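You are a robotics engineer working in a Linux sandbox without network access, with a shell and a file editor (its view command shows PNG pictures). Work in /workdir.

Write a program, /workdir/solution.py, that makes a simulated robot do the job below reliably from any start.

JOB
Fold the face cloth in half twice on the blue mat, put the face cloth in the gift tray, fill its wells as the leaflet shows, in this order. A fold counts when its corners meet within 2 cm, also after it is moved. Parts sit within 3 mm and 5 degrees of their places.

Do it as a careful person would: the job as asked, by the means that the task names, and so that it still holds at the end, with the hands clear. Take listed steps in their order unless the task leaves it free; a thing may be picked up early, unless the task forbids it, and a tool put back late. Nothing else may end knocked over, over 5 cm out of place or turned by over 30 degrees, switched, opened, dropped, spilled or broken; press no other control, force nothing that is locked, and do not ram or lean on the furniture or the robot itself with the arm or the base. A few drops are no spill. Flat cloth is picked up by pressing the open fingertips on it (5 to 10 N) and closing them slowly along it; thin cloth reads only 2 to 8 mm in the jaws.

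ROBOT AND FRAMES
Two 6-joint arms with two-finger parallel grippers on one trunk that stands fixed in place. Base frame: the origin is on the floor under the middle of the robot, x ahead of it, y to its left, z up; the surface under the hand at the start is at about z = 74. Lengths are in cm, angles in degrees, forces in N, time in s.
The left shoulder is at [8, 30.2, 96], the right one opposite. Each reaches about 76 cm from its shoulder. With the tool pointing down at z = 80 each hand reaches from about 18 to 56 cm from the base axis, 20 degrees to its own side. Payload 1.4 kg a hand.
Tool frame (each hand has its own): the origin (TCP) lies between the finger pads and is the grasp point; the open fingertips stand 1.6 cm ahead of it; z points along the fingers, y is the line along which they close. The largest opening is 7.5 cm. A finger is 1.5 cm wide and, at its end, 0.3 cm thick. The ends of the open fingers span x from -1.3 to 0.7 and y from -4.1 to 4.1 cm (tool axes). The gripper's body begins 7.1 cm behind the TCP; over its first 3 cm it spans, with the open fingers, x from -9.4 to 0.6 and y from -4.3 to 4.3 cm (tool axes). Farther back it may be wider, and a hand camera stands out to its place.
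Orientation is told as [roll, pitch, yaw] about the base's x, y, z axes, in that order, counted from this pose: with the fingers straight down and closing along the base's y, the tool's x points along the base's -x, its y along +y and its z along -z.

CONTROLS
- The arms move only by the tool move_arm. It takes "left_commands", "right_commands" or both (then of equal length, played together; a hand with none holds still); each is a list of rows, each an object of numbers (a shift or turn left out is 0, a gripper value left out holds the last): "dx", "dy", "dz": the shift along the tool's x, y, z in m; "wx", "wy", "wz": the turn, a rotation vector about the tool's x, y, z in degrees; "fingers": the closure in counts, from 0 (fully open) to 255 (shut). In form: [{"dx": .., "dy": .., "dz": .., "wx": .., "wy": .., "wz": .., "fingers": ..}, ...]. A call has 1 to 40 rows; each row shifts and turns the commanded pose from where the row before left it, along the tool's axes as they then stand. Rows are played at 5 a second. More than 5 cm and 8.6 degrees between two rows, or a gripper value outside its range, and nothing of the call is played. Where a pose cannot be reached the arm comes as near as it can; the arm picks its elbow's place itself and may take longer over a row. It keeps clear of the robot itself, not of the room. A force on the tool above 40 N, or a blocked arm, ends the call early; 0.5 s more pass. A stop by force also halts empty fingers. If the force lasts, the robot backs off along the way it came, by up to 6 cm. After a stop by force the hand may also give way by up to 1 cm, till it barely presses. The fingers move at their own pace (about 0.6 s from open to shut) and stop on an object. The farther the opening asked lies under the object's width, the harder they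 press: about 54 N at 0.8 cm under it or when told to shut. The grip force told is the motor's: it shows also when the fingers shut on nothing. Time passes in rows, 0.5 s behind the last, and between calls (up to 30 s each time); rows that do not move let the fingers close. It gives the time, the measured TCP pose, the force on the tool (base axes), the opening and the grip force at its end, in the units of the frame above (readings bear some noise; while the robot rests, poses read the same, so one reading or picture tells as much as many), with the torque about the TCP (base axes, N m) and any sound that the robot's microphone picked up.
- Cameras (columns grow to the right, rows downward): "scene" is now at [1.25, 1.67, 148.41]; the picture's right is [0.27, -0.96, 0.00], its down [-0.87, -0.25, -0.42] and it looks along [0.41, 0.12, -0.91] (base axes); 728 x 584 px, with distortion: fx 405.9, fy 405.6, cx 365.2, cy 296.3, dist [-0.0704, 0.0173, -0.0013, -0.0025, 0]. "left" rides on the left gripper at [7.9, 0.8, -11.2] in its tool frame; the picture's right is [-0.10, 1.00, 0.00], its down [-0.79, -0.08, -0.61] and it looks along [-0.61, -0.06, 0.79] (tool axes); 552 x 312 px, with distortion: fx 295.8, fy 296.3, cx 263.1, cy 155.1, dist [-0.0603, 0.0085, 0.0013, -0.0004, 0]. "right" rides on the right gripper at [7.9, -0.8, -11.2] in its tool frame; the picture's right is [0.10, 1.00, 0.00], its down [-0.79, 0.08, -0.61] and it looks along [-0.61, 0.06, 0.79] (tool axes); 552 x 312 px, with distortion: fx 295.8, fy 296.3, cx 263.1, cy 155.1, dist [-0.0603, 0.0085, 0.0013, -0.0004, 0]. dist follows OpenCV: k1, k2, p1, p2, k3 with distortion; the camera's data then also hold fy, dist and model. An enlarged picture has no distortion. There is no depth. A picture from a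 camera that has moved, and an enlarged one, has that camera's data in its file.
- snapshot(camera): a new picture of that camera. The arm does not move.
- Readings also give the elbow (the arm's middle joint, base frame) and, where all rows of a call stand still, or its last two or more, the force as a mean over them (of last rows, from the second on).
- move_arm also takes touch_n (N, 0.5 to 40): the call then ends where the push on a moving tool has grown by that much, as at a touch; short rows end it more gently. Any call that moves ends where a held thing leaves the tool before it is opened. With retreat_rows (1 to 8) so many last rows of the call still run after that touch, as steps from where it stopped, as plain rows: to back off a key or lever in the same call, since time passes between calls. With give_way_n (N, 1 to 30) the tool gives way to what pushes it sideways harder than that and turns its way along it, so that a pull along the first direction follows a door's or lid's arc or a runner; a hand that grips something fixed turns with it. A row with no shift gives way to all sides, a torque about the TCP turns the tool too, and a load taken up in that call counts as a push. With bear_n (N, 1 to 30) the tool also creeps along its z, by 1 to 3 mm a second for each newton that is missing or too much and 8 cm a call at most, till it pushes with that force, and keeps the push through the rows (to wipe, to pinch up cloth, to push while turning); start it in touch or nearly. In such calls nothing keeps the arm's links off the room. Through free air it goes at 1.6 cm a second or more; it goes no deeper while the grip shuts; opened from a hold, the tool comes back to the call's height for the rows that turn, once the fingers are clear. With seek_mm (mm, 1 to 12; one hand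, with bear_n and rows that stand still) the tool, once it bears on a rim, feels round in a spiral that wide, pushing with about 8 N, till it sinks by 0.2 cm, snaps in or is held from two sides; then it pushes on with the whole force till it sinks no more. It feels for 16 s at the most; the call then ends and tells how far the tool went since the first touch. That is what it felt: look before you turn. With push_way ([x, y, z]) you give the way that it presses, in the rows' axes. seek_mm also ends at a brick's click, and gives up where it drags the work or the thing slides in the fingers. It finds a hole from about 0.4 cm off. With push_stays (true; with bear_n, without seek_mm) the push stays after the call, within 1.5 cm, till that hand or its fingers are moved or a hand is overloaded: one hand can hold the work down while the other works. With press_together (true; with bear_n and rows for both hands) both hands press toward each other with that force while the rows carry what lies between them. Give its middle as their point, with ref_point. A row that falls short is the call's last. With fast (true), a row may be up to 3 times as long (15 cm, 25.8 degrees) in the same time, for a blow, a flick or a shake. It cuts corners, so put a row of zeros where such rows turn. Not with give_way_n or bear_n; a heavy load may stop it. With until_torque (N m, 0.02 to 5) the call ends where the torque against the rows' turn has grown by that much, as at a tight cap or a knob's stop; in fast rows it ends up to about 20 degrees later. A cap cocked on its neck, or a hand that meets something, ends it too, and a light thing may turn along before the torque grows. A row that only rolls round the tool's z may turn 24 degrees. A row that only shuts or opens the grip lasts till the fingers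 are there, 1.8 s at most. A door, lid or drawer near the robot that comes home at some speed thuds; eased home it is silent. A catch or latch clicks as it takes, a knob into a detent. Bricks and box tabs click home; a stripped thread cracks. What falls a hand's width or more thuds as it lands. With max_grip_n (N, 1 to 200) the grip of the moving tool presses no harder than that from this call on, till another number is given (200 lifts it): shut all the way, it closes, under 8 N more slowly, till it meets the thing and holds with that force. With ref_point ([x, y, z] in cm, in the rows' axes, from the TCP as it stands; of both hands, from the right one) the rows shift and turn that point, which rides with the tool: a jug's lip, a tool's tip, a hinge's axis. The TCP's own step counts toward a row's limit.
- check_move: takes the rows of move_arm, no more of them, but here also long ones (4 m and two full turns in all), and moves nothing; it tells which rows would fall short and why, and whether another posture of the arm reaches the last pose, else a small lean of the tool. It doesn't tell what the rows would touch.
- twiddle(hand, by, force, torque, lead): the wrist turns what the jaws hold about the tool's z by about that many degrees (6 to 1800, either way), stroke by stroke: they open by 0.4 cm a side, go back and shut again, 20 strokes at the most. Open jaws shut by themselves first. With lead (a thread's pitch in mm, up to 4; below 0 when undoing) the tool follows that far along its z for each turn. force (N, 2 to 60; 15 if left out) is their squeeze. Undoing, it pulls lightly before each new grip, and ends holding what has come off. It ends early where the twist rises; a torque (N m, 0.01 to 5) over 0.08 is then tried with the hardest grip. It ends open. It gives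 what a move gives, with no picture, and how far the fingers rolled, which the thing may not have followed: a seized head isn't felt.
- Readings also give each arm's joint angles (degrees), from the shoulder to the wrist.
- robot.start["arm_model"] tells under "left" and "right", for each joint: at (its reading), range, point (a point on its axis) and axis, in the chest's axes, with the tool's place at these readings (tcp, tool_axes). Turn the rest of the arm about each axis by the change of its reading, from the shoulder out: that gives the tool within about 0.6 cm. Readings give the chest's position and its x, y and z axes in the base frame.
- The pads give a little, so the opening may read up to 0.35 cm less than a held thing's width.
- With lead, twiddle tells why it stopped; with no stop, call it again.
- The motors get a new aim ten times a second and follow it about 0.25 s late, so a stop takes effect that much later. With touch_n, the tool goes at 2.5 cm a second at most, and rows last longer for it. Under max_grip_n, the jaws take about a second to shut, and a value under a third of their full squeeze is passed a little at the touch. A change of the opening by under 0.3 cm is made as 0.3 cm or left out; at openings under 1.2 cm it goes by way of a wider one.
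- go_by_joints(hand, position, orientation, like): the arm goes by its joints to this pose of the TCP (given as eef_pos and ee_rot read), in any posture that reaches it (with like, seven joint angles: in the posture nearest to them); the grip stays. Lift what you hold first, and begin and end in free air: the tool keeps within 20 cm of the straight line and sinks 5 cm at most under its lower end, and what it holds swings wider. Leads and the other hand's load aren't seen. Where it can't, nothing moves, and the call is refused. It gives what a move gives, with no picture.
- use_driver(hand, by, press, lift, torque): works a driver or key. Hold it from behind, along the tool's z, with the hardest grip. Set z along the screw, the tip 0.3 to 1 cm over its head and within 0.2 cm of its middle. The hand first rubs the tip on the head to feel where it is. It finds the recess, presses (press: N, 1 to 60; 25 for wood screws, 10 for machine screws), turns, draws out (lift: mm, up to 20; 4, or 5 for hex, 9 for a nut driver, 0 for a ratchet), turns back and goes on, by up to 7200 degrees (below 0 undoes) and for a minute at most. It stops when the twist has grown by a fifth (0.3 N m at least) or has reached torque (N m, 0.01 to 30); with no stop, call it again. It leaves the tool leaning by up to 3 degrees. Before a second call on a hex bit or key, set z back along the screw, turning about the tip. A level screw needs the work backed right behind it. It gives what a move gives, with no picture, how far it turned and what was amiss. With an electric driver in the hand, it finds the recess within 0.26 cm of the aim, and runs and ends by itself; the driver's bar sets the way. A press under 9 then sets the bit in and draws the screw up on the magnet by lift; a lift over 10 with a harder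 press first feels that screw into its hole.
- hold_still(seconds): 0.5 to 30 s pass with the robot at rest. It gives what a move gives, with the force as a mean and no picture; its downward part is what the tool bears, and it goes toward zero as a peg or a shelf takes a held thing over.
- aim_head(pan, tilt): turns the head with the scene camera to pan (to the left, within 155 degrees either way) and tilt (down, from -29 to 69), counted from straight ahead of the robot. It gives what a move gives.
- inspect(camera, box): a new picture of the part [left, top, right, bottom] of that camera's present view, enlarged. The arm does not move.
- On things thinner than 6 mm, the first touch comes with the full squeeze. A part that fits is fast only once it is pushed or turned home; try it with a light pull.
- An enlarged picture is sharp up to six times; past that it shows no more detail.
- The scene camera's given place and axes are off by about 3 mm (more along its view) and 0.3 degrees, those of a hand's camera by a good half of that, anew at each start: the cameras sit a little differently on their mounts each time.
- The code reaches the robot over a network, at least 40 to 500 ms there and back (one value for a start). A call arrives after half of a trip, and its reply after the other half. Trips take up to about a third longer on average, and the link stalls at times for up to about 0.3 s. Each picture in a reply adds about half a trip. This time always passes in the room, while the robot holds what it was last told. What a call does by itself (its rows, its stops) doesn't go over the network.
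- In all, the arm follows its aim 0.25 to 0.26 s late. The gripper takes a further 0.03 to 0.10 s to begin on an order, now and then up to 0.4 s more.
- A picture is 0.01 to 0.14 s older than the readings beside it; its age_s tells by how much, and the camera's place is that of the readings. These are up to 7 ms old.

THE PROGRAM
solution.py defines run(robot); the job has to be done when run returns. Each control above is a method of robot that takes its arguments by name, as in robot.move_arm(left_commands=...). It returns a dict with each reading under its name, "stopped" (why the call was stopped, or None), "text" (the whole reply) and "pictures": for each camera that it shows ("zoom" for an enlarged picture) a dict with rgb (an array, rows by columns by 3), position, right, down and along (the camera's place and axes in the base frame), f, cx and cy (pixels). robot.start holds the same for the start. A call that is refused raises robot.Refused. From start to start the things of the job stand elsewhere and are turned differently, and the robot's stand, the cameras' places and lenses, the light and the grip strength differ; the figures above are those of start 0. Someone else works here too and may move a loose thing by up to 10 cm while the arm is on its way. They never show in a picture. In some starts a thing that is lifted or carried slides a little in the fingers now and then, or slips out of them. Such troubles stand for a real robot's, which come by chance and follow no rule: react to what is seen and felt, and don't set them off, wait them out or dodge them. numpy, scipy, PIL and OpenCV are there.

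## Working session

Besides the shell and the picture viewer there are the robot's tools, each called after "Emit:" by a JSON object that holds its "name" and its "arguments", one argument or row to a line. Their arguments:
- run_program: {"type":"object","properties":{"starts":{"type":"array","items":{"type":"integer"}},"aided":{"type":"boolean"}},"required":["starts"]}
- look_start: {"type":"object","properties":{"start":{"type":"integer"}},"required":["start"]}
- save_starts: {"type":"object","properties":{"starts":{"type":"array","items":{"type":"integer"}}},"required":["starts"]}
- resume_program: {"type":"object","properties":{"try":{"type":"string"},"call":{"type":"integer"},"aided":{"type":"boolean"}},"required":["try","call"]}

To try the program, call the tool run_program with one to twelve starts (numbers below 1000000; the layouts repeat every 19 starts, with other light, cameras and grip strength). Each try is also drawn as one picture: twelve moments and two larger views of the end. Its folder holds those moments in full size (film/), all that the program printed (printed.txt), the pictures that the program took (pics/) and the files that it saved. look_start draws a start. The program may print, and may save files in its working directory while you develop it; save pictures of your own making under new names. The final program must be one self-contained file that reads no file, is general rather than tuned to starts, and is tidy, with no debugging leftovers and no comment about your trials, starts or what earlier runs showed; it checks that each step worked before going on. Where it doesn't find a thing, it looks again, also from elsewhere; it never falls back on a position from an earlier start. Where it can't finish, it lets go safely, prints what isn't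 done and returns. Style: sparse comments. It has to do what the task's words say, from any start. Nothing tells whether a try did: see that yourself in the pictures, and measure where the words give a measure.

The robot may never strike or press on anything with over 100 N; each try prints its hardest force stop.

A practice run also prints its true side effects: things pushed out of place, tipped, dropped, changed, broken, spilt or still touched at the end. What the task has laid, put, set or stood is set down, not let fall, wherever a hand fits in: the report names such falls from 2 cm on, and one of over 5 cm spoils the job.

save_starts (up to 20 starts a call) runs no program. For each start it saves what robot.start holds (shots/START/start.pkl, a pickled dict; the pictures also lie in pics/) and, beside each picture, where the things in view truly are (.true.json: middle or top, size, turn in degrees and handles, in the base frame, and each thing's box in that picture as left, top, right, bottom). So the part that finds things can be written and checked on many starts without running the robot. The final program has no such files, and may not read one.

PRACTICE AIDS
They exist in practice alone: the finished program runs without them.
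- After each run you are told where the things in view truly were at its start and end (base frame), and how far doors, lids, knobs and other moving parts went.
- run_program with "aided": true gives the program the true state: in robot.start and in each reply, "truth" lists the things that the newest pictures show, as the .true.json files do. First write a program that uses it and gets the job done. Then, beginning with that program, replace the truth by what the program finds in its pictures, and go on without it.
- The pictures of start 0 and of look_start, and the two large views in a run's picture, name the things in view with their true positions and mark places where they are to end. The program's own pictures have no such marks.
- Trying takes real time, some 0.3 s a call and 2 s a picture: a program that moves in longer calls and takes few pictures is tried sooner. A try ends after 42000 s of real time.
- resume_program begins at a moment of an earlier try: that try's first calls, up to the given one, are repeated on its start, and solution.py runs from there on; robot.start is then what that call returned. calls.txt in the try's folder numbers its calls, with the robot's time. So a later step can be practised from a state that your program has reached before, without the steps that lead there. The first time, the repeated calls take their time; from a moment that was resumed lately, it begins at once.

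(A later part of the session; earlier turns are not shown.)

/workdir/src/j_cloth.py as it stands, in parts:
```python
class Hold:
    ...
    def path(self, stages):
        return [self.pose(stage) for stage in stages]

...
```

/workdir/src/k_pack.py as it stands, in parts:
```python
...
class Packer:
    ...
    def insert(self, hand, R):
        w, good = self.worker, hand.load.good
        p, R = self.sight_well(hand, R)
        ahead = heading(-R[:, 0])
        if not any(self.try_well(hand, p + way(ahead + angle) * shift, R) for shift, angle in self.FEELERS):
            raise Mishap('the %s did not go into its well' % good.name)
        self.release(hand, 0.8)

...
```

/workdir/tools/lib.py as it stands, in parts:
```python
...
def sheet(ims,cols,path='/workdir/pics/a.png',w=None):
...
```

```bash
cd /workdir; cat src/f_goods.py
```

```text
class Good:
    """A thing to be packed: its edges and the colours of its skin, about its middle, with z up."""

    def __init__(self, name, size, handle, cue, rests):
        self.name, self.size, self.handle, self.cue = name, np.array(size, float), handle, cue
        self.round = size[0] == size[1]
        self.rests = [from_rotvec(r) for r in rests]
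        self.edges, self.skin = [], []

    def rim(self, radius, z, below, above):
        """A ring between two faces, each given by the slope of its normal."""
        for a in np.linspace(0, 360, int(14 * radius), endpoint=False):
            normals = [way(a) * np.cos(np.radians(s)) + UP * np.sin(np.radians(s)) for s in (below, above)]
            self.edges.append((way(a) * radius + UP * z, way(a + 90), *normals, np.zeros(3)))

    def barrel(self, radius, low, high, colours):
        for a in range(0, 360, 15):
            for z in np.linspace(low, high, int((high - low) / 0.6) + 2)[1:-1]:
                self.edges.append((way(a) * radius + UP * z, UP, way(a - 7.5), way(a + 7.5), np.ones(3)))
                if a % 30 == 0:
                    self.skin.append((way(a) * radius + UP * z, way(a), colours))

    def disc(self, radius, z, colours):
        for p in np.vstack([circle(0.8 * radius, n=12), circle(0.4 * radius, n=6)]):
            self.skin.append((at(p, z), UP * np.sign(z), colours))

    def line(self, a, b, one, other):
        a, b = np.array(a, float), np.array(b, float)
        n = int(dist(a, b) / 0.5)
        self.edges += [(a + (b - a) * (i + 0.5) / n, unit(b - a), one, other, np.zeros(3)) for i in range(n)]

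    def block(self, half, lift, colours):
        axes, half = np.eye(3), np.array(half, float)
        for i in range(3):
            u, v, w = (axes[(i + k) % 3] for k in range(3))
            for s in (-1, 1):
                for t in (-1, 1):
                    mid = (s * v + t * w) * half + UP * lift
                    self.line(mid - u * (half - 0.2), mid + u * (half - 0.2), s * v, t * w)
                for a in np.linspace(-1, 1, int(half @ v / 0.45) + 1):
                    for b in np.linspace(-1, 1, int(half @ w / 0.45) + 1):
                        p = s * u * half + (a * v + b * w) * (half - 0.4) + UP * lift
                        self.skin.append((p, s * u, colours(p, s * u)))

    def done(self):
        self.points, self.tangents, self.one, self.other, smooth = np.array(self.edges, np.float32).swapaxes(0, 1)
        self.smooth = smooth[:, 0] > 0
        self.spots, self.normals = (np.array([s[k] for s in self.skin], np.float32) for k in (0, 1))
        self.paints = {c: np.array([s[2] == c for s in self.skin]) for c in {s[2] for s in self.skin} if c}
        self.hull = np.vstack([self.points[~self.smooth], self.spots])
        self.corners = self.hull[np.unique((self.hull @ grid(*[(-1, -0.4, 0, 0.4, 1)] * 3).T).argmax(0))]
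        return self

    def extent(self, direction):
        """Its size along one of its own axes, or across a round one."""
        return self.size[np.argmax(np.abs(direction))]

    def levelled(self, R):
        """The nearest axes with which it lies still on a level top."""
        up = R[:, np.argmax(abs(R[2]))]
        if self.round:
            up = R[:, 2] if abs(R[2, 2]) > 0.7 else unit(UP - R[:, 2] * R[2, 2])
        up = up * np.sign(up[2])
        return turn(np.cross(up, UP), np.degrees(np.arccos(min(up[2], 1)))) @ R


def make_goods():
    """The goods, in the leaflet's order."""
    upright, on_side, over = (0, 0, 0), (90, 0, 0), (180, 0, 0)
    tin = Good('tin', (4.6, 4.6, 2.8), 0.85, 'white cream', (upright, on_side, over))
    tin.rim(2.21, 1.37, 0, 90), tin.rim(2.18, -1.37, -90, 0)
    tin.barrel(2.21, -1.4, 1.4, ''), tin.disc(2.1, 1.4, 'white cream'), tin.disc(2.1, -1.4, '')

    fizzer = Good('fizzer', (3.8, 3.8, 3.2), 0.65, 'cyan', (upright, on_side))
    fizzer.rim(1.83, 1.11, 0, 80), fizzer.rim(1.84, -1.54, -90, 0)
    fizzer.barrel(1.85, -1.6, 1.2, 'cyan'), fizzer.disc(1.6, 1.45, 'cyan white'), fizzer.disc(1.7, -1.6, 'cyan white')

    bottle = Good('bottle', (3.2, 3.2, 7.6), 0.0, 'amber', (upright, on_side))
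    bottle.rim(1.56, -3.75, -90, 0), bottle.rim(1.56, 1.12, 0, 25), bottle.rim(0.96, 3.77, 0, 90), bottle.rim(0.96, 2.28, 0, 0)
    bottle.barrel(1.57, -3.8, 1.2, 'amber cream'), bottle.barrel(0.94, 2.3, 3.8, 'black')
    bottle.disc(0.95, 3.8, 'black'), bottle.disc(1.5, -3.8, 'amber')
    bottle.skin += [(way(a) * 1.45 + UP * z, way(a) + 0.4 * UP, 'amber') for a in range(0, 360, 20) for z in (0.8, 1.3)]

    soap = Good('soap', (6.4, 2.4, 4.6), 0.8, 'purple', (upright, on_side, (0, 90, 0)))
    soap.block((3.14, 1.14, 2.22), 0, lambda p, n: 'cream white' if abs(p[0]) < 1.7 else 'purple')
    for x in (-1.77, 1.77):
        for s in (-1, 1):
            soap.line((x, s * 1.2, -2.2), (x, s * 1.2, 2.2), [0, s, 0], [0, s, 0])
            soap.line((x, -1.1, s * 2.3), (x, 1.1, s * 2.3), s * UP, s * UP)

    brush = Good('brush', (7.2, 2.6, 3.5), 0.3, 'bristles', (upright, on_side, over))
    brush.block((3.5, 1.25, 1.06), -0.58, lambda p, n: '' if n[2] > 0 else 'brown wood')
    brush.skin += [((0.745 * i, 0.72 * j, 1.75), UP, 'tips') for i in range(-4, 5) for j in (-1, 0, 1)]
    brush.skin += [((0.75 * i, 0.6 * j, 1.2), unit([0, j, 0.3]), 'bristles') for i in range(-4, 5) for j in (-1, 1)]
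    return [g.done() for g in (tin, fizzer, bottle, brush, soap)]


class Sight:
    """A picture made ready for matching the goods; nothing shows below the floor."""

    def __init__(self, view, mat, near, hidden=None, floor=0.0, sharpest=22.0):
        scale = view.f[0] / dist(view.pos, near)
        self.view = view.scaled(min(1.0, sharpest / scale))
        self.scale = min(scale, sharpest)
        self.open = np.ones((self.view.h, self.view.w), np.float32)
        if hidden is not None:
            self.open -= cv2.resize(hidden, (self.view.w, self.view.h), interpolation=cv2.INTER_NEAREST)
        self.open[[0, -1]] = self.open[:, [0, -1]] = 0
        self.floor = floor
        self.maps = colour_shares(self.view, mat)
        light = cv2.GaussianBlur(np.log(self.view.rgb.astype(np.float32) + 25), (0, 0), 0.9)
        gy, gx = np.gradient(light, axis=(0, 1))
        power = (gx * gx + gy * gy).sum(-1) + 0.035 ** 2
        self.maps['slant'] = np.dstack([(gx * gx - gy * gy).sum(-1) / power, 2 * (gx * gy).sum(-1) / power])
        grey = light.mean(-1)
        spots = self.soften(grey, 0.1) - self.soften(grey, 0.35)
        self.maps['tips'] = np.clip(spots / 0.12, -0.5, 1) * np.minimum(1, self.get('white cream', 0) + 0.3)
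        self.maps['bristles'] = np.clip(self.soften(np.minimum(abs(spots), 0.15), 0.4) / 0.1, 0, 1) ** 2

    def soften(self, image, blur):
        return cv2.GaussianBlur(image, (0, 0), max(0.3, blur * self.scale))

    def get(self, names, blur):
        if (names, blur) not in self.maps:
            image = sum(self.maps[n] for n in names.split())
            if names == 'tips':
                image = ndi.maximum_filter(image, 1 + 2 * int(2.2 * blur * self.scale))
            image = self.soften(image, blur)
            self.maps[names, blur] = image * np.hypot(1, 0.75 * blur * self.scale) if names == 'slant' else np.minimum(image, 1)
        return self.maps[names, blur]

    def match(self, good, places, axes, blur):
        """How well the edges and the colours agree, for each of these poses."""
        axes, places = np.asarray(axes, np.float32), np.asarray(places, np.float32)[:, None]
        eye = (self.view.pos.astype(np.float32) - places) @ axes
        back = axes.swapaxes(1, 2)
        a, b = (((eye - good.points) * n).sum(-1) > 0 for n in (good.one, good.other))
        points, spots = good.points @ back + places, good.spots @ back + places
        px = self.view.project(points)
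        t = self.view.project(points + 0.1 * good.tangents @ back) - px
        weight = np.where(good.smooth, a ^ b, a | b) * sample(self.open, px) * (points[..., 2] > self.floor)
        slant = sample(self.get('slant', blur), px)
        agree = -(slant[..., 0] * (t[..., 0] ** 2 - t[..., 1] ** 2) + slant[..., 1] * 2 * t[..., 0] * t[..., 1])
        agree = np.tanh(1.5 * agree / ((t * t).sum(-1) + 0.1))
        edges = (agree * weight).sum(1) / (weight.sum(1) + 3)
        px = self.view.project(spots)
        facing = np.clip(((eye - good.spots) * good.normals).sum(-1) / np.linalg.norm(eye, axis=-1), 0, 0.5)
        facing, total, count = facing * sample(self.open, px) * (spots[..., 2] > self.floor), 0, 0
        for paint, which in good.paints.items():
            seen = facing[:, which].sum(1) + 1.5
            total += (sample(self.get(paint, blur / 2), px[:, which]) * facing[:, which]).sum(1) / seen
            count += 1 - 1.5 / seen
        return edges, (total + 0.05) / (count + 0.2)

    def score(self, good, places, axes, blur):
        edges, colours = self.match(good, places, axes, blur)
        return edges + 0.6 * colours


def climb(score, x, spread, blurs, count=160):
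    """Finds the best x nearby: random trials, drawn ever closer round the best ones."""
    dice, x, spread = np.random.default_rng(0), np.array(x, float), np.array(spread, float)
    shape = np.diag(spread ** 2)
    for blur in blurs:
        trials = np.vstack([x, dice.multivariate_normal(x, shape, count)])
        best = trials[np.argsort(-score(trials, blur))[:count // 8]]
        weights = np.linspace(1, 0.2, len(best))
        shape = 0.3 * shape + 0.7 * np.cov((best - x).T, aweights=weights) + 0.25 * np.outer(best[0] - x, best[0] - x)
        x = np.average(best, 0, weights)
    return x, float(score(x[None], blurs[-1])[0])


class Found:
    """A good as it was seen."""

    def __init__(self, good, p, R, score=0.0):
        self.good, self.p, self.R, self.score = good, p, R, score

    def solid(self):
        return self.good.hull @ self.R.T + self.p


def free_fit(sight, found, axes, spread, blurs):
    """The pose nearby that fits best, shifted along and turned about these axes by about that spread."""
    def poses(x):
        x = x * spread
        return found.p + x[:, :3] @ axes.T, from_rotvec(x[:, 3:] @ axes.T) @ found.R

    def score(x, blur):
        return sight.score(found.good, *poses(x), blur) - 0.01 * (np.sqrt(1 + dot(x, x)) - 1)
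    x, value = climb(score, np.zeros(6), np.ones(6), blurs)
    return Found(found.good, *(a[0] for a in poses(x[None])), value)


class Ground:
    """How high above the mat the things are on which a good may lie."""
    CELL, LOW = 0.1, np.array([0.0, -70.0])

    def __init__(self, board, tray, cloth_packed):
        compartment = tray.HEIGHT + 0.4 if cloth_packed else tray.FLOOR
        parts = [(board, board.OUTLINE, board.HEIGHT), (tray, tray.OUTLINE, tray.HEIGHT), (tray, tray.INLAY, tray.FOAM),
                 (tray, rectangle((9.5, 9.5), tray.COMPARTMENT[:2]), compartment)]
        self.exact = np.zeros((1700, 900), np.float32)
        for thing, outline, height in parts + [(tray, well, tray.FLOOR) for well in tray.WELLS.values()]:
            cv2.fillConvexPoly(self.exact, self.cells(thing.world(at(outline, 0))), height)
        self.least, self.most = cv2.erode(self.exact, np.ones((7, 7))), cv2.dilate(self.exact, np.ones((7, 7)))

    def cells(self, points):
        return np.round((points[..., :2] - self.LOW) / self.CELL).clip(0, [899, 1699]).astype(np.int32)

    def under(self, points, heights):
        cells = self.cells(points)
        return heights[cells[..., 1], cells[..., 0]]

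    def rest(self, good, rest, x):
        """Poses from rows of (x, y, yaw, two tilts), let down on the ground, and how unlikely each is."""
        places, axes, tilt = at(x[:, :2], MAT_Z), from_rotvec(x[:, 2:3] * UP) @ rest, at(x[:, 3:], 0)
        low = self.under(places, self.least)
        uneven = self.under(good.hull @ axes.swapaxes(1, 2) + places[:, None], self.most).max(1) > low
        axes = from_rotvec(tilt * uneven[:, None]) @ axes
        hull = good.hull @ axes.swapaxes(1, 2)
        heights = self.under(hull + places[:, None], self.exact)
        on_low = low - hull[..., 2].min(1)
        on_high = np.where(heights > low[:, None], heights - hull[..., 2], 0).max(1)
        gap = np.minimum(abs(on_low - on_high), np.linalg.norm(tilt, axis=1) / 10 + (on_high > on_low))
        gap *= uneven & (self.under(places, self.most) == low)
        places[:, 2] += np.maximum(on_low, on_high)
        return places, axes, 0.08 * gap + (1e-3 if good.round else 3e-3) * np.linalg.norm(tilt, axis=1)


def settle_fit(sight, good, rest, x, ground, spread, blurs):
    def score(x, blur):
        places, axes, odd = ground.rest(good, rest, x)
        return sight.score(good, places, axes, blur) - odd - 0.06 * (rest[2, 2] < 0.9)
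    x, value = climb(score, x, spread, blurs)
    places, axes, _ = ground.rest(good, rest, x[None])
    return Found(good, places[0], axes[0], value)


def refit(sight, found, ground, spread, blurs):
    rest = found.good.levelled(found.R)
    return settle_fit(sight, found.good, rest, np.r_[found.p[:2], 0, to_rotvec(found.R @ rest.T)[:2]], ground, spread, blurs)


def seek_good(sight, good, ground, area):
    """The likeliest pose of a good within that outline."""
    cue = sight.get(good.cue, 0.9) - 0.7 * sight.get(good.cue, 3.0)
    rows, cols = np.nonzero((cue == ndi.maximum_filter(cue, int(3 * sight.scale))) & (cue > 0.03) & (sight.open > 0))
    peaks = sight.view.on_level(np.c_[cols, rows], MAT_Z + 2.8)[np.argsort(-cue[rows, cols])]
    seeds, steps = [], np.arange(-1.8, 1.9, 0.6)
    for peak in peaks[outside_by(area, peaks) < 0][:5]:
        for k, rest in enumerate(good.rests):
            upright = abs(rest[2, 2]) > 0.9
            yaws = [0] if good.round and upright else np.arange(0, 180 if good.name == 'soap' or upright else 360, 15)
            x = grid(peak[0] + steps, peak[1] + steps, yaws, [0], [0])
            value = sight.score(good, *ground.rest(good, rest, x)[:2], 0.3)
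            seeds.append((value.max(), k, x[value.argmax()]))
    seeds.sort(key=lambda seed: -seed[0])
    seeds = [seed for seed in seeds if seed[1] == 0][:2] + [seed for seed in seeds if seed[1] > 0][:3]
    found = [settle_fit(sight, good, good.rests[k], x, ground, (0.4, 0.4, 7, 10, 10), (0.25, 0.2, 0.15, 0.12, 0.08, 0.08))
             for _, k, x in seeds]
    return max(found, key=lambda one: one.score, default=None)
```

```bash
cd /workdir; cat tools/lib.py tools/full.sh exp/log.py exp/full.py exp/glog.py; cat tools/f3.py; ls runs | tail -20; ls runs/028_start72 runs/028_start72/pics | head -80
```

```text
import json,pickle,glob,os,sys
from PIL import Image
def load(*fs):
    g=sys._getframe(1).f_globals
    for f in fs: exec(compile(open('/workdir/src/'+f+'.py').read(),f,'exec'),g)
def pic(path):
    import numpy as np
    d=json.load(open(path.replace('.png','.json'))); d['rgb']=np.array(Image.open(path).convert('RGB')); return d
def sheet(ims,cols,path='/workdir/pics/a.png',w=None):
    import numpy as np
    ims=[Image.fromarray(np.asarray(i)) if not isinstance(i,Image.Image) else i for i in ims]
    if w: ims=[i.resize((w,int(i.height*w/i.width)),Image.LANCZOS) for i in ims]
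    W=max(i.width for i in ims);rows=[ims[k:k+cols] for k in range(0,len(ims),cols)]
    H=[max(i.height for i in r) for r in rows]
    S=Image.new('RGB',(W*min(cols,len(ims)),sum(H)))
    for j,r in enumerate(rows):
        for k,i in enumerate(r): S.paste(i,(W*k,sum(H[:j])))
    S.save(path)
def asview(d,V):
    v=V.__new__(V); v.__dict__.update(d); return v
def timed_pics(r):
    """[(time, path)] of the pictures that a run took"""
    calls=[x.split() for x in open(f'/workdir/runs/{r}/calls.txt') if x[0].isdigit()]
    ts=[float(x[1]) for x in calls if x[3] in('inspect','snapshot')]
    fs=[f for f in sorted(glob.glob(f'/workdir/runs/{r}/pics/*.png'),key=lambda f:int(os.path.basename(f).split('_')[0])) if not os.path.basename(f).startswith('000')]
    return list(zip(ts,fs))
#!/bin/bash
# whole program + logging -> solution.py
cd /workdir; cat src/*.py exp/log.py exp/glog.py exp/full.py "$@" > solution.py; python3 -m py_compile solution.py && wc -l solution.py; python3 -m pyflakes solution.py 2>/dev/null | head


import pickle, time, traceback
np.set_printoptions(precision=1, suppress=True, linewidth=200)
TRAYS = {0: [43.5, -9.1], 1: [34.8, -13.6], 2: [33.3, 1.6], 3: [38.1, -16.0], 4: [35.0, -18.1], 5: [38.8, -7.8], 6: [37.2, -21.2], 7: [36.2, -16.1], 8: [38.7, -21.5], 9: [35.4, -2.5], 10: [47.1, -3.0], 11: [32.5, -17.3], 12: [42.7, 0.9], 13: [35.2, -19.8], 14: [35.6, -18.7], 15: [36.8, -6.4], 16: [33.3, -14.8], 17: [33.2, -5.3], 18: [35.6, -12.1]}
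ARM_MODEL = {'left': {'at': [-7.2, 15.17, 0.0, 92.04, 72.65, 90.25, -7.48], 'range': [[-148.0, 173.0], [-88.0, 118.0], [0.0, 0.0], [2.0, 175.0], [-88.0, 88.0], [2.0, 178.0], [-118.0, 118.0]], 'point': [[6.0, 30.0, -4.09], [7.98, 30.25, 0.0], [7.98, 30.25, 0.0], [14.84, 31.11, 25.48], [39.82, 34.27, 23.96], [43.76, 34.77, 16.57], [39.85, 34.29, 13.03]], 'axis': [[0.0, 0.0, -1.0], [-0.1253, 0.9921, 0.0], [0.0, 0.0, 0.0], [-0.1253, 0.9921, 0.0], [-0.1253, 0.9921, 0.0], [0.9921, 0.1253, 0.0025], [-0.0019, -0.0046, 1.0]], 'slides': [False, False, False, False, False, False, False], 'tcp': [35.47, 34.37, -0.08], 'tool_axes': [[-1.0, 0.0049, -0.0019], [0.0049, 1.0, 0.0046], [0.0019, 0.0046, -1.0]]}, 'right': {'at': [49.86, 28.6, 0.0, 73.27, 77.72, 89.64, 49.62], 'range': [[-148.0, 173.0], [-88.0, 118.0], [0.0, 0.0], [2.0, 175.0], [-88.0, 88.0], [2.0, 178.0], [-118.0, 118.0]], 'point': [[6.0, -30.0, -4.09], [7.29, -28.47, 0.0], [7.29, -28.47, 0.0], [15.43, -18.81, 23.18], [31.68, 0.46, 24.01], [34.27, 3.52, 16.64], [31.72, 0.54, 13.08]], 'axis': [[0.0, 0.0, 1.0], [-0.7645, 0.6446, 0.0], [0.0, 0.0, 0.0], [-0.7645, 0.6446, 0.0], [-0.7645, 0.6446, 0.0], [-0.6446, -0.7645, -0.0072], [-0.0001, 0.0096, -1.0]], 'slides': [False, False, False, False, False, False, False], 'tcp': [27.32, 0.64, -0.01], 'tool_axes': [[-1.0, -0.0042, 0.0001], [-0.0042, 0.9999, 0.0096], [-0.0001, 0.0096, -1.0]]}}
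T0, STATE, LOG = time.time(), {'time': 0, 'truth': {}}, []


def log(*a):
    with open('log.txt', 'a') as f:
        print('%4.0f/%4.0f' % (STATE['time'], time.time() - T0), *a, file=f)


def remember(reply):
    STATE['time'], STATE['reply'] = reply.get('time', STATE['time']), reply
    for t in reply.get('truth', []):
        if 'centre' in t:
            STATE['truth'][t['name']] = dict(t, time=STATE['time'])


def cloth():
    t = STATE['truth'].get('face cloth')
    return '' if not t else str(t['own_corners']).replace(', ', ',') + ' o%.2f t%.1f' % (t['lies_open'], t['top_z']) + ' (old)' * (t['time'] < STATE['time'] - 1)


def mismatch():
    t = STATE['truth'].get('face cloth')
    if not t:
        return ''
    c = np.array(t['own_corners'])[:, :2]
    return ' '.join('%d%d:%.1f' % (i, j, dist(c[i], c[j])) for i, j in ((0, 3), (1, 2), (0, 1), (2, 3), (0, 2), (1, 3)) if dist(c[i], c[j]) < 12)


_note, _play = Body.note, Body.play


def note(self, reply):
    remember(reply)
    return _note(self, reply)


def play(self, rows, may_stop=False, **options):
    try:
        return _play(self, rows, may_stop, **options)
    finally:
        r = STATE['reply']
        log('  ', '%dr' % max(map(len, rows.values())), *(k for k in options if k != 'push_way'), r['stopped'] or '',
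            *('%s%s e%s Fz%.0f o%.2f' % (h.name[0], h.p, (10 * (h.p - h.aim[0])).round().astype(int), r[h.name + '_force'][2], h.opening) for h in rows),
            cloth() if STATE.get('cloth') else '')
        if r['stopped'] or any('out of reach' in k for k in r):
            log('TEXT', r['text'].replace('\n', ' | ')[:900])


Body.note, Body.play = note, play


def traced(cls, *names):
    for name in names:
        def wrapper(self, *a, _f=getattr(cls, name), _n=name, **k):
            log('>', _n)
            out = _f(self, *a, **k)
            if out is not None:
                log('<', _n, str(out).replace('\n', '')[:200])
            return out
        setattr(cls, name, wrapper)


def layout(robot):
    remember(robot.start)
    robot.start.setdefault('arm_model', ARM_MODEL)
    t = STATE['truth'].get('gift tray')
    return min(TRAYS, key=lambda n: dist(TRAYS[n], t['centre'][:2])) if t else -1


def rel(ahead):
    c = np.array(STATE['truth']['face cloth']['own_corners'])[:, :2]
    M = np.array([way(ahead), way(ahead + 90)])[:, :2]
    pairs = [(i, j) for i in range(4) for j in range(i) if dist(c[i], c[j]) < 12]
    return ' '.join('%d-%d(%.1f %.1f)' % (i, j, *(M @ (c[i] - c[j]))) for i, j in pairs if i + j != 2 and i + j != 4) + ' max %.1f' % max([dist(c[i], c[j]) for i, j in pairs] or [99])

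traced(Folder, 'pinch', 'tug', 'laid_corners', 'quad', 'corner_leads', 'unmoved', 'plan_spread', 'back_off')
traced(Worker, 'tray_moved')
traced(Packer, 'try_well', 'back_off')
_fw = fit_wooden


def fit_wooden(view, thing, reaches, hidden=None):
    out = _fw(view, thing, reaches, hidden)
    if reaches[0] == 10:
        log('    wood', type(thing).__name__, thing.pose, '%.2f' % out)
    return out


def dump(w, f):
    pickle.dump({'%.1f' % STATE['time']: ([h.fault.tolist() for h in w.hands], f.ahead, f.side)}, open('state.pkl', 'ab'))


def after(cls, name, then):
    def wrapper(self, *a, _f=getattr(cls, name), **k):
        STATE['good'] = a[0].name if name == 'pack' else STATE.get('good')
        out = _f(self, *a, **k)
        then(self, *a)
        return out
    setattr(cls, name, wrapper)


def cloth_step(name):
    def then(f):
        f.worker.snap()
        dump(f.worker, f)
        if 'face cloth' in STATE['truth']:
            log('==', name, cloth(), f.side, rel(f.ahead))
    after(Folder, name, then)


for _n in ('fold_once', 'fold_twice', 'to_tray'):
    cloth_step(_n)
after(Packer, 'pack', lambda k, g: log('==', g.name, true_good(g.name)))
after(Worker, 'get_ready', lambda w: (log('== ready', *[(len(h.looks), h.fault[:6]) for h in w.hands], *['%s %.2f' % (n, f.score) for n, f in w.found.items()]), STATE.update(cloth=1)))
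_run = run


def run(robot):
    log('layout', layout(robot))
    try:
        _run(robot)
    except Exception as e:
        log(traceback.format_exc())
        print(repr(e))
    robot.aim_head(pan=0, tilt=58)
    t = STATE['truth'].get('gift tray')
    if t:
        w = Body(robot)
        w.zoom(w.snap(), np.array(t['centre']) + grid((-17, 17), (-17, 17), [0]))
        log('== end', *[n + ' ' + true_good(n).split('WELL')[-1] for n in NAMES], _cloth(), rel(0))

NAMES = dict(tin='balm tin', fizzer='bath fizzer', bottle='bath oil bottle', brush='nail brush', soap='lilac soap')
TRUE_WELL = {k: v.mean(0) for k, v in Tray.WELLS.items()}


def true_good(name):
    t, tr = STATE['truth'].get(NAMES[name]), STATE['truth'].get('gift tray')
    if not t:
        return ''
    c = np.array(t['centre'], float)
    loc = (c - tr['centre']) @ turn(UP, tr['yaw'] + 90)
    off = loc[:2] - TRUE_WELL[name]
    return '%s t%s y%s' % (c, t['tilt'], t['yaw']) + (' WELL%s' % (10 * off).round().astype(int)) * int(abs(off).max() < 3) + ' (old)' * (t['time'] < STATE['time'] - 1)


def note_good(self, what, hand, view, seen, before):
    if what == 'seat':
        seat = self.worker.seated(seen.good)
        log('    seat', seen.good.name, 'in %.2f free %.2f d%s t%.0f' % (seen.score, before.score, (10 * (before.p - seat.p)).round().astype(int), tilt_of(before.R)), true_good(seen.good.name))
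        hand = self.worker.left
    else:
        log('   ', what, 'd%s r%s s%.2f' % ((10 * (seen.p - before.p) @ (hand.R if what == 'feel' else np.eye(3))).round().astype(int),
            (to_rotvec(seen.R @ before.R.T) @ hand.R).round().astype(int), seen.score), true_good(seen.good.name))
    im, g = view.rgb.copy(), seen.good
    eye = (view.pos - seen.p) @ seen.R
    a, b = (((eye - g.points) * n).sum(-1) > 0 for n in (g.one, g.other))
    for q in view.project(g.points[np.where(g.smooth, a ^ b, a | b)] @ seen.R.T + seen.p):
        cv2.circle(im, tuple(np.round(q * 8).astype(int)), 8, (255, 0, 0), -1, cv2.LINE_AA, 3)
    STATE['n'] = STATE.get('n', 0) + 1
    if what != 'well':
        cv2.imwrite('g%03d_%s_%s.png' % (STATE['n'], what, g.name), im[..., ::-1])
        pickle.dump(dict(view=view.__dict__, p=hand.p, R=hand.R, o=hand.opening, mat=self.worker.mat, name=g.name, before=(before.p, before.R),
                         seen=(seen.p, seen.R), truth=STATE['truth'], tray=self.worker.tray.pose), open('g%03d_%s.pkl' % (STATE['n'], what), 'wb'))


Packer.note = note_good
_plan = Planner.plan


def plan(self, found):
    STATE['good'] = found.good.name
    out = _plan(self, found)
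    log('PLAN', found.good.name, found.p, 'tilt %.0f s%.2f' % (tilt_of(found.R), found.score), true_good(found.good.name), '->', out[0].name, 'yaw %.0f lean %d w%.1f fit %.1f' % (out[1].yaw, out[1].lean, out[1].width, self.best[1]), out[2])
    return out


Planner.plan = plan
_print = print


def print(*a, **k):
    if not k:
        log('PRINT', *a)
    _print(*a, **k)

_cloth = cloth
cloth = lambda: true_good(STATE['good']) if STATE.get('good') else _cloth()
_pc = place_camera


def place_camera(*a):
    out = _pc(*a)
    log('    tray', out and 'x%s sd%s' % (out[0], (10 * np.sqrt(np.diag(out[1]))).round(1)))
    return out
"""corners relative to the bottom corner, in the stack's frame (a ahead, o outward), at each ## line; -v: every line from fold 2 to knocked"""
import sys,re,ast,numpy as np
C=lambda l:(lambda m:np.array(ast.literal_eval(m.group(0))) if m else None)(re.search(r'\[\[[-\d.,\[\]]+\]\]',l))
V='-v' in sys.argv
for run in [a for a in sys.argv[1:] if a[0]!='-']:
    L=open(f'/workdir/runs/{run}/log.txt').read().split('\n')
    i=[k for k,l in enumerate(L) if '== fold_once' in l]
    if not i: print(run,'no fold');continue
    i=i[0];side=int(re.search(r't7\d\.\d (-?1) ',L[i]).group(1));order=[1,2,3,0] if side>0 else [0,3,2,1]
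    c=C(L[i])[order];e=(c[0]-c[3])[:2];e/=np.linalg.norm(e);M=np.array([np.array([-e[1],e[0]])*side,e]);o=c[0,:2]
    f=lambda p,o:'%4.1f%5.1f'%tuple(M@(np.array(p[:2])-o))+(' %3.1f'%(p[2]-74) if len(p)>2 else '')
    print(run,side);verb=V
    for l in L[i:]:
        c=C(l);hs=' '.join('%s(%s) F%s o%s'%(m[0],f([float(x) for x in m[1].split()],o),m[2],m[3]) for m in re.findall(r'([lr])\[([-\d. ]+)\] e\[[^\]]*\] Fz(-?\d+) o([\d.]+)',l))
        if 'knocked' in l: verb=False
        if '##' in l or '==' in l:
            t=re.sub(r'\[\[.*','',l[12:]).strip()
            if c is None: print('   ',t[:70])
            else:
                c=c[order];mx=max(np.linalg.norm(a[:2]-b[:2]) for a in c for b in c)
                print(' ',t[:14].ljust(14),f(c[0],o),'||',' |'.join(f(p,c[0,:2]) for p in c[1:]),' max %.1f'%mx)
        elif verb and '< quad' in l: print('  quad',*['(%s)'%f([float(x) for x in p.split()],o) for p in re.findall(r'\[([-\d. ]+)\]',l)])
        elif verb and c is not None and re.search(r' o(0|4)\.\d\d \[',l): print('     ',re.match(r'\s*(\S+)',l[10:]).group(1)[:4].ljust(4),' |'.join(f(p,o) for p in c[order]),hs)
026_start61
026_start62
027_start63
027_start64
027_start65
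027_start66
027_start67
027_start68
028_start69
028_start70
028_start71
028_start72
028_start73
028_start74
028_start75
028_start76
028_start77
028_start78
028_start79
028_start80
runs/028_start72:
calls.txt
film
film.png
log.txt
pics
printed.txt
solution.py

runs/028_start72/pics:
000_left.json
000_left.png
000_right.json
000_right.png
000_scene.json
000_scene.png
004_scene.json
004_scene.png
005_scene.json
005_scene.png
006_zoom.json
006_zoom.png
007_scene.json
007_scene.png
008_zoom.json
008_zoom.png
009_zoom.json
009_zoom.png
013_left.json
013_left.png
016_left.json
016_left.png
018_left.json
018_left.png
021_zoom.json
021_zoom.png
024_right.json
024_right.png
026_right.json
026_right.png
029_right.json
029_right.png
032_zoom.json
032_zoom.png
033_zoom.json
033_zoom.png
034_zoom.json
034_zoom.png
035_zoom.json
035_zoom.png
036_scene.json
036_scene.png
037_zoom.json
037_zoom.png
051_scene.json
051_scene.png
052_zoom.json
052_zoom.png
066_scene.json
066_scene.png
067_zoom.json
067_zoom.png
080_scene.json
080_scene.png
081_zoom.json
081_zoom.png
094_zoom.json
094_zoom.png
095_zoom.json
095_zoom.png
096_zoom.json
096_zoom.png
097_scene.json
097_scene.png
098_zoom.json
098_zoom.png
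110_scene.json
110_scene.png
111_zoom.json
111_zoom.png
```

```bash
cd /workdir; cut -c1-220 data/r028_72/log.txt | head -80; cat runs/028_start72/printed.txt | head -20
```

```text
   0/   0 layout 15
   5/  12    21r  l[-0.8 62.2 99. ] e[ 0 -1  0] Fz-2 o7.51 r[ 25.7 -43.8  97.9] e[ 1 -1 -1] Fz1 o7.51 
   5/  28     wood Tray [36.9 -7.1 -2.3] 1.00
   5/  36     wood Board [33.  57.6 91.7] 0.86
  27/  77    42r  l[44.3 -1.6 85.2] e[2 1 4] Fz-0 o7.51 
  27/  79     tray x[ 3.4  2.4  1.8  1.3  0.  -0.3] sd[1.8 3.8 0.7 1.6 0.6 0.6]
  32/  89    12r  l[39.3 -1.6 83.2] e[ 1  1 -1] Fz-1 o7.51 
  32/  92     tray x[ 0.7  0.1  0.1 -0.1 -0.1  0.2] sd[1.3 0.9 0.9 0.4 0.4 0.6]
  36/ 101    12r  l[39.1 -6.5 84.8] e[-1  1 -1] Fz-1 o7.51 
  36/ 103     tray x[ 0.3  0.1 -0.1 -0.1 -0.   0. ] sd[2.  1.2 1.  0.4 1.  0.5]
  45/ 122    33r  l[-1.2 62.2 98.3] e[-3 -1 -7] Fz1 o7.51 
  45/ 126     wood Tray [36.9 -7.1 -2.3] 1.00
  51/ 140    21r  r[ 45.9 -11.3  85.8] e[-2  4  3] Fz1 o7.51 
  51/ 143     tray x[-1.7 -0.1  1.6  0.7 -0.4  0.8] sd[1.9 4.5 0.6 1.9 0.8 0.5]
  56/ 152    12r  r[ 39.4 -11.   84.4] e[ 0 -3 -1] Fz-1 o7.51 
  56/ 154     tray x[-0.6  0.2  0.3 -0.  -0.   0. ] sd[2.2 1.  1.  0.4 1.  0.6]
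  60/ 163    12r  r[41.9 -4.3 85.7] e[1 0 2] Fz0 o7.51 
  60/ 166     tray x[-0.5 -0.1  0.2 -0.1  0.1 -0.1] sd[2.2 1.2 0.9 0.5 1.  0.5]
  66/ 177    16r  r[ 25.5 -43.6  97.7] e[-1  1 -3] Fz1 o7.51 
  66/ 181     wood Tray [36.9 -7.1 -2.3] 1.00
  66/ 181 == ready (3, array([ 0.2,  0.5,  0. ,  3.7, -1. , -1.4])) (3, array([-0.1, -0.1, -0.1,  1.1,  1.9, -1.8])) tin 1.23 fizzer 1.27 bottle 1.12 brush 1.18 soap 1.12
  66/ 184     wood Tray [36.9 -7.1 -2.3] 0.99
  66/ 187     wood Board [33.  57.6 91.7] 0.81
  66/ 203 > tug
  74/ 208    1r  l[-1.2 62.2 98.3] e[-4 -1 -7] Fz1 o5.99 [[36.8,32.5,74.6],[27.0,29.7,74.3],[26.6,14.2,74.3],[42.4,30.4,74.4]] o0.33 t80.0
  79/ 219    20r  l[30.1 20.  82.6] e[-1  0 -2] Fz-1 o5.99 [[36.8,32.5,74.6],[27.0,29.7,74.3],[26.6,14.2,74.3],[42.4,30.4,74.4]] o0.33 t80.0
  82/ 240    2r touch_n  l[30.2 19.9 77.4] e[0 0 0] Fz2 o5.99 [[36.7,32.6,74.7],[27.0,29.7,74.3],[26.6,14.1,74.3],[42.4,30.4,74.4]] o0.33 t79.9
  85/ 271    8r bear_n  l[30.2 19.9 76.6] e[0 0 0] Fz5 o5.99 [[36.7,32.7,74.7],[27.0,29.7,74.3],[26.6,14.0,74.3],[42.4,30.4,74.4]] o0.33 t79.7
  88/ 313    1r  l[30.3 19.8 76.5] e[ 1 -1 -1] Fz1 o0.44 [[36.8,32.7,74.6],[27.1,29.8,74.3],[25.3,14.9,74.3],[42.4,30.5,74.4]] o0.32 t79.8
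  90/ 342    5r  l[34.4 15.8 77.5] e[ 0  0 -1] Fz0 o0.44 [[37.0,32.9,74.3],[27.4,29.0,76.1],[27.7,12.9,74.3],[42.2,30.6,74.5]] o0.34 t80.1
  91/ 356    1r  l[34.4 15.8 77.4] e[ 0  0 -1] Fz-0 o5.00 [[37.0,32.9,74.3],[27.1,29.1,75.7],[28.4,12.3,74.3],[42.2,30.6,74.5]] o0.34 t79.8
  92/ 368    2r  l[34.4 15.8 84.1] e[ 1  0 -3] Fz-2 o5.00 [[37.0,32.9,74.3],[27.2,29.1,75.8],[28.4,12.3,74.3],[42.2,30.6,74.5]] o0.34 t79.8
  98/ 382    22r  l[-1.  62.4 98.9] e[-1  1 -1] Fz-2 o5.00 [[37.0,32.9,74.3],[27.2,29.1,75.8],[28.4,12.3,74.3],[42.2,30.6,74.5]] o0.34 t79.8
  98/ 390 > tug
 102/ 394    1r  l[-1.  62.3 98.9] e[-1  0 -1] Fz-1 o5.99 [[37.0,32.9,74.3],[27.2,29.1,75.8],[28.4,12.3,74.3],[42.2,30.6,74.5]] o0.34 t79.8
 107/ 405    20r  l[31.8 18.2 82.9] e[-2 -1  1] Fz0 o5.99 [[37.0,32.9,74.3],[27.2,29.1,75.8],[28.4,12.3,74.3],[42.2,30.6,74.5]] o0.34 t79.8
 110/ 419    2r touch_n  l[32.  18.2 77.7] e[ 0 -1  3] Fz1 o5.99 [[37.0,32.9,74.3],[27.2,29.1,75.7],[28.4,12.3,74.3],[42.2,30.6,74.5]] o0.34 t79.6
 112/ 440    8r bear_n  l[32.  18.2 76.5] e[0 0 0] Fz4 o5.99 [[37.0,32.9,74.3],[27.1,29.2,75.7],[28.4,12.3,74.3],[42.2,30.6,74.4]] o0.34 t79.1
 115/ 468    1r  l[32.  18.2 76.5] e[0 0 0] Fz4 o0.52 [[37.0,32.9,74.3],[27.9,29.0,76.7],[28.4,12.3,74.3],[42.2,30.6,74.4]] o0.32 t79.4
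 117/ 483    2r  l[32.1 18.1 77.3] e[ 1  0 -2] Fz-2 o0.48 [[37.0,32.9,74.3],[27.8,29.0,76.7],[28.6,12.3,74.3],[42.2,30.6,74.4]] o0.32 t80.1
 118/ 499    1r  l[32.  18.2 77.4] e[ 0  0 -1] Fz-2 o5.00 [[37.0,32.9,74.3],[27.0,28.9,75.6],[28.9,11.5,74.3],[42.2,30.7,74.4]] o0.36 t79.6
 120/ 510    2r  l[32.  18.2 84.1] e[ 0  0 -3] Fz-2 o5.00 [[37.0,32.9,74.3],[27.0,28.9,75.6],[28.9,11.5,74.3],[42.2,30.7,74.4]] o0.36 t79.6
 125/ 522    20r  l[-0.8 62.4 99.1] e[1 1 1] Fz1 o5.00 [[37.0,32.9,74.3],[27.0,28.9,75.6],[28.9,11.5,74.3],[42.2,30.7,74.4]] o0.36 t79.6
 125/ 531 > tug
 129/ 536    1r  l[-0.8 62.3 99.1] e[0 0 1] Fz0 o5.99 [[37.0,32.9,74.3],[27.0,28.9,75.6],[28.9,11.5,74.3],[42.2,30.7,74.4]] o0.36 t79.6
 134/ 548    20r  l[31.9 17.7 82.8] e[-3  1  0] Fz1 o5.99 [[37.0,32.9,74.3],[27.0,28.9,75.6],[28.9,11.5,74.3],[42.2,30.7,74.4]] o0.36 t79.6
 137/ 563    2r touch_n  l[32.  17.7 77.5] e[-2  0  1] Fz2 o5.99 [[37.0,32.9,74.3],[27.0,28.9,75.6],[28.9,11.5,74.3],[42.2,30.7,74.4]] o0.36 t79.6
 140/ 588    8r bear_n  l[32.1 17.6 76.4] e[0 0 0] Fz3 o5.99 [[37.0,32.9,74.3],[27.1,28.9,75.7],[28.9,11.5,74.3],[42.2,30.7,74.4]] o0.36 t79.5
 143/ 623    1r  l[32.2 17.5 76.4] e[ 1 -1  0] Fz2 o0.70 [[37.0,32.9,74.3],[27.6,28.4,76.5],[28.8,11.9,74.3],[42.2,30.7,74.4]] o0.32 t79.7
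 144/ 645    2r  l[32.2 17.5 77.2] e[ 0 -1 -2] Fz-2 o0.70 [[37.0,32.9,74.3],[27.5,28.5,76.5],[29.1,11.7,74.3],[42.2,30.7,74.4]] o0.32 t80.4
 146/ 661    1r  l[32.2 17.5 77.2] e[-1  0 -2] Fz-2 o5.00 [[37.0,32.9,74.3],[26.8,28.4,75.3],[28.8,11.4,74.3],[42.2,30.7,74.4]] o0.35 t79.6
 147/ 671    2r  l[32.  17.5 84. ] e[-2  0 -2] Fz-1 o5.00 [[37.0,32.9,74.3],[26.8,28.4,75.4],[28.8,11.4,74.3],[42.2,30.7,74.4]] o0.35 t79.7
 152/ 682    20r  l[-0.7 62.2 98.9] e[ 1 -1 -1] Fz-2 o5.00 [[37.0,32.9,74.3],[26.8,28.4,75.4],[28.8,11.4,74.3],[42.2,30.7,74.4]] o0.35 t79.7
 152/ 691 > tug
 156/ 695    1r  l[-0.8 62.1 98.8] e[ 1 -2 -2] Fz0 o5.99 [[37.0,32.9,74.3],[26.8,28.4,75.4],[28.8,11.4,74.3],[42.2,30.7,74.4]] o0.35 t79.7
 161/ 706    20r  l[31.9 17.7 82.9] e[-2  1  1] Fz1 o5.99 [[37.0,32.9,74.3],[26.8,28.4,75.4],[28.8,11.4,74.3],[42.2,30.7,74.4]] o0.35 t79.7
 164/ 717    2r touch_n  l[31.9 17.6 77.5] e[-2  0  1] Fz2 o5.99 [[37.0,32.9,74.3],[26.8,28.4,75.3],[28.8,11.4,74.3],[42.2,30.7,74.4]] o0.35 t79.6
 167/ 737    8r bear_n  l[31.9 17.6 76.3] e[0 0 0] Fz3 o5.99 [[37.0,32.9,74.3],[26.9,28.3,75.5],[28.7,11.4,74.3],[42.2,30.7,74.4]] o0.35 t79.6
 170/ 769    1r  l[32.2 17.5 76.3] e[ 3 -1  0] Fz3 o0.81 [[37.0,32.9,74.3],[27.3,28.1,76.2],[27.9,12.7,75.5],[42.2,30.7,74.4]] o0.31 t79.7
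 171/ 789    2r  l[32.3 17.4 77.2] e[ 1  0 -1] Fz-2 o0.81 [[37.0,32.9,74.3],[27.2,28.0,76.0],[28.5,12.3,75.4],[42.2,30.7,74.4]] o0.31 t80.4
 173/ 805    1r  l[32.2 17.5 77.2] e[ 0  0 -1] Fz-1 o5.00 [[37.0,32.9,74.3],[26.7,28.0,75.1],[28.2,11.7,74.3],[42.2,30.7,74.4]] o0.35 t79.6
 174/ 813    2r  l[32.2 17.5 84. ] e[ 0  1 -2] Fz-2 o5.00 [[37.0,32.9,74.3],[26.7,28.0,75.1],[28.2,11.7,74.3],[42.2,30.7,74.4]] o0.35 t79.6
 179/ 825    20r  l[-0.9 62.2 99. ] e[-1 -1  0] Fz-1 o5.00 [[37.0,32.9,74.3],[26.7,28.0,75.1],[28.2,11.7,74.3],[42.2,30.7,74.4]] o0.35 t79.6
 179/ 825 ## mishap two corners of the cloth could not be got at
 179/ 825 > back_off
 179/ 829     wood Tray [36.9 -7.1 -2.3] 1.00
 179/ 832     wood Board [33.  57.6 91.7] 0.80
 179/ 846 > tug
 186/ 851    1r  l[-1.  62.2 99. ] e[ 0 -1 -1] Fz-0 o5.99 [[37.0,32.9,74.3],[26.7,28.0,75.1],[28.2,11.7,74.3],[42.2,30.7,74.4]] o0.35 t79.6
 192/ 863    20r  l[31.8 17.7 83. ] e[-1  0  2] Fz1 o5.99 [[37.0,32.9,74.3],[26.7,28.0,75.1],[28.2,11.7,74.3],[42.2,30.7,74.4]] o0.35 t79.6
 195/ 872    2r touch_n  l[31.8 17.6 77.7] e[-1 -1  3] Fz1 o5.99 [[37.0,32.9,74.3],[26.8,28.0,75.1],[28.2,11.7,74.3],[42.2,30.7,74.4]] o0.35 t79.6
 197/ 895    8r bear_n  l[31.9 17.6 76.5] e[0 0 0] Fz2 o5.99 [[37.0,32.9,74.3],[26.7,28.0,75.1],[28.2,11.7,74.3],[42.2,30.7,74.4]] o0.35 t79.6
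 200/ 928    1r  l[32.  17.6 76.4] e[ 1 -1  0] Fz3 o0.78 [[37.0,32.9,74.3],[27.1,28.0,75.9],[27.3,13.1,75.3],[42.2,30.7,74.4]] o0.31 t79.7
 201/ 950    2r  l[32.  17.6 77.3] e[ 0  0 -1] Fz-2 o0.78 [[37.0,32.9,74.3],[27.1,28.1,75.9],[27.7,12.8,75.6],[42.2,30.7,74.4]] o0.31 t80.5
 203/ 974    1r  l[32.  17.5 77.4] e[ 0 -1 -1] Fz0 o5.03 [[37.0,32.9,74.3],[26.6,28.1,75.0],[27.9,11.5,74.3],[42.2,30.7,74.4]] o0.35 t79.6
 204/ 986    2r  l[31.9 17.6 84.2] e[-1  0 -2] Fz-2 o5.03 [[37.0,32.9,74.3],[26.6,28.1,75.0],[27.9,11.5,74.3],[42.2,30.7,74.4]] o0.35 t79.6
 210/ 998    20r  l[-0.6 62.2 99.2] e[ 3 -1  2] Fz-2 o5.03 [[37.0,32.9,74.3],[26.6,28.1,75.0],[27.9,11.5,74.3],[42.2,30.7,74.4]] o0.35 t79.6
 210/1007 > tug
 214/1011    1r  l[-0.7 62.2 99.2] e[ 2 -1  2] Fz-2 o6.03 [[37.0,32.9,74.3],[26.6,28.1,75.0],[27.9,11.5,74.3],[42.2,30.7,74.4]] o0.35 t79.6
 219/1023    20r  l[31.2 17.4 82.9] e[-2 -1  1] Fz1 o6.03 [[37.0,32.9,74.3],[26.6,28.1,75.0],[27.9,11.5,74.3],[42.2,30.7,74.4]] o0.35 t79.6
Mishap('the folded cloth does not lie square')
```

```bash
cd /workdir; python3 - <<'E'
import sys; sys.path.insert(0,'tools')
from lib import *
r='runs/028_start72/pics/'
sheet([Image.open(r+f) for f in ('036_scene.png','037_zoom.png','052_zoom.png','067_zoom.png')],2,w=640)
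E
cat tools/fake.py; cat exp/e12.py
```

```text
"""Offline stand-in: a Worker filled from a saved survey, with no robot behind it."""
import sys; sys.path.insert(0,'/workdir/tools')
exec(open('/workdir/tools/t9.py').read().split("if __name__")[0])
load('b_kin','c_motion','g_clothsee','h_room','i_worker','j_cloth','k_pack')
GOODS=make_goods()
class Robot:
    def __init__(s,n): s.start=pickle.load(open(f'/workdir/shots/{n}/start.pkl','rb'));s.rows=0;s.calls=0
    def move_arm(s,left_commands=None,right_commands=None,**k):
        s.calls+=1;s.rows+=len(left_commands or right_commands);out={'stopped':None}
        for r in (left_commands or [])+(right_commands or []):
            assert np.linalg.norm([r.get(k,0) for k in('dx','dy','dz')])<.05 and np.linalg.norm([r.get(k,0) for k in('wx','wy','wz')])<8.6,r
        for h in s.w.hands: out.update({h.name+'_eef_pos':h.order[0],h.name+'_ee_rot':to_rpy(h.order[1]),h.name+'_gripper_force':20,h.name+'_opening':max(h.width,.4)})
        return out
def worker(n):
    d=pickle.load(open(f'/workdir/data/survey{n}.pkl','rb'));r=Robot(n);w=r.w=Worker(r);w.d=d
    r.aim_head=lambda **k:0;w.snap=lambda h=None:asview(d['scene'],View);w.look()
    w.find_wooden=lambda kind,known=None:kind(d['wood'][kind is Board]);w.find_tray();w.find_board()
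    f='/workdir/data/found%d.pkl'%n
    if not os.path.exists(f):
        S=Sight(asview(d['goods'],View),w.mat,at(w.board.pose,74));o={}
        for g in GOODS:
            x=seek_good(S,g,w.board,lambda p:(p[:,0]>12)&(p[:,0]<58)&(p[:,1]<82)&(p[:,1]>24))[0];o[g.name]=(x.p,x.R,x.score,0,0)
        pickle.dump(o,open(f,'wb'))
    w.found={}
    for g in GOODS:
        p,R,s,rest,x=pickle.load(open(f,'rb'))[g.name];w.found[g.name]=F=Found(g,p,R,s);F.rest,F.x=rest,x;w.room.put(g.name,[F.solid()])
    return w
if __name__=='__main__':
  for n in range(19):
    w=worker(n);t=time.time();w.park();w.snap=lambda h=None:None;w.fingers_in=lambda *a:None;o=[]
    for h in w.hands:
        def st(hand,view,hid):
            cam=hand.p+hand.R@CAMERA;hand.looks.append(0);o.append('%s r%d d%d z%d'%(hand.name[0],hand.kin.chain(hand.p,hand.R)[0][5],dist(cam,w.tray.world([8,0,0])),cam[2]-74))
        w.sight_tray=st;w.calibrate(h)
    print(n,*o,sep=' | ',end=' ');print(w.robot.rows,'%.1fs'%(time.time()-t))

def corners(f, tag):
    f.worker.snap()
    log('##', tag, cloth(), rel(f.ahead))


def transfer(self, soft, far):
    w = self.worker
    self.STACK_FROM_END = far
    pinch = Pinch(6.0, 10, 5, 2.0, 10) if soft else Folder.STACK
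    edge, inward, middle = self.near_edge(self.quad(4, CLOTH_SIDE / 2))
    up, down = self.STACK_UP, self.STACK_DOWN
    hold = max((Hold(*how, edge, inward) for how in self.ways), key=lambda h: min(h.ease(self.room, self.STACK.stages + up[-1:] + down[:2] + self.STACK_DROP)[0], 1.2) - abs(h.lean) / 60)
    ease = hold.ease(self.room, self.STACK.stages + up[-1:] + down[:2])[0]
    log('## transfer', soft, far, hold.hand.name, hold.flip, hold.lean, ease)
    if ease < 0.3:
        return
    self.hover(hold, pinch)
    self.pinch(hold, pinch)
    self.carry([hold], up)
    over = hold.moved(edge - way(inward)[:2] * 0.6, inward)
    self.carry([over], down)
    self.unpinch(over)
    corners(self, 'after %s %s' % (soft, far))


def _run(robot):
    n = layout(robot)
    w = Worker(robot)
    f = Folder(w)
    w.get_ready()
    f.done = 0
    steps = f.fold_once, f.fold_twice
    for tries in range(5):
        try:
            if f.done < 2:
                w.survey()
                steps[f.done]()
                f.done += 1
        except Mishap as m:
            log('## mishap', m)
            f.back_off()
    for k in (n % 4, (n % 4) ^ 1 if n % 8 < 4 else (n % 4) ^ 2):
        try:
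            transfer(f, k % 2, (7.0, 4.2)[k // 2])
        except Mishap as m:
            log('## mishap', m)
            f.back_off()
    f.quad(4, CLOTH_SIDE / 2)
```

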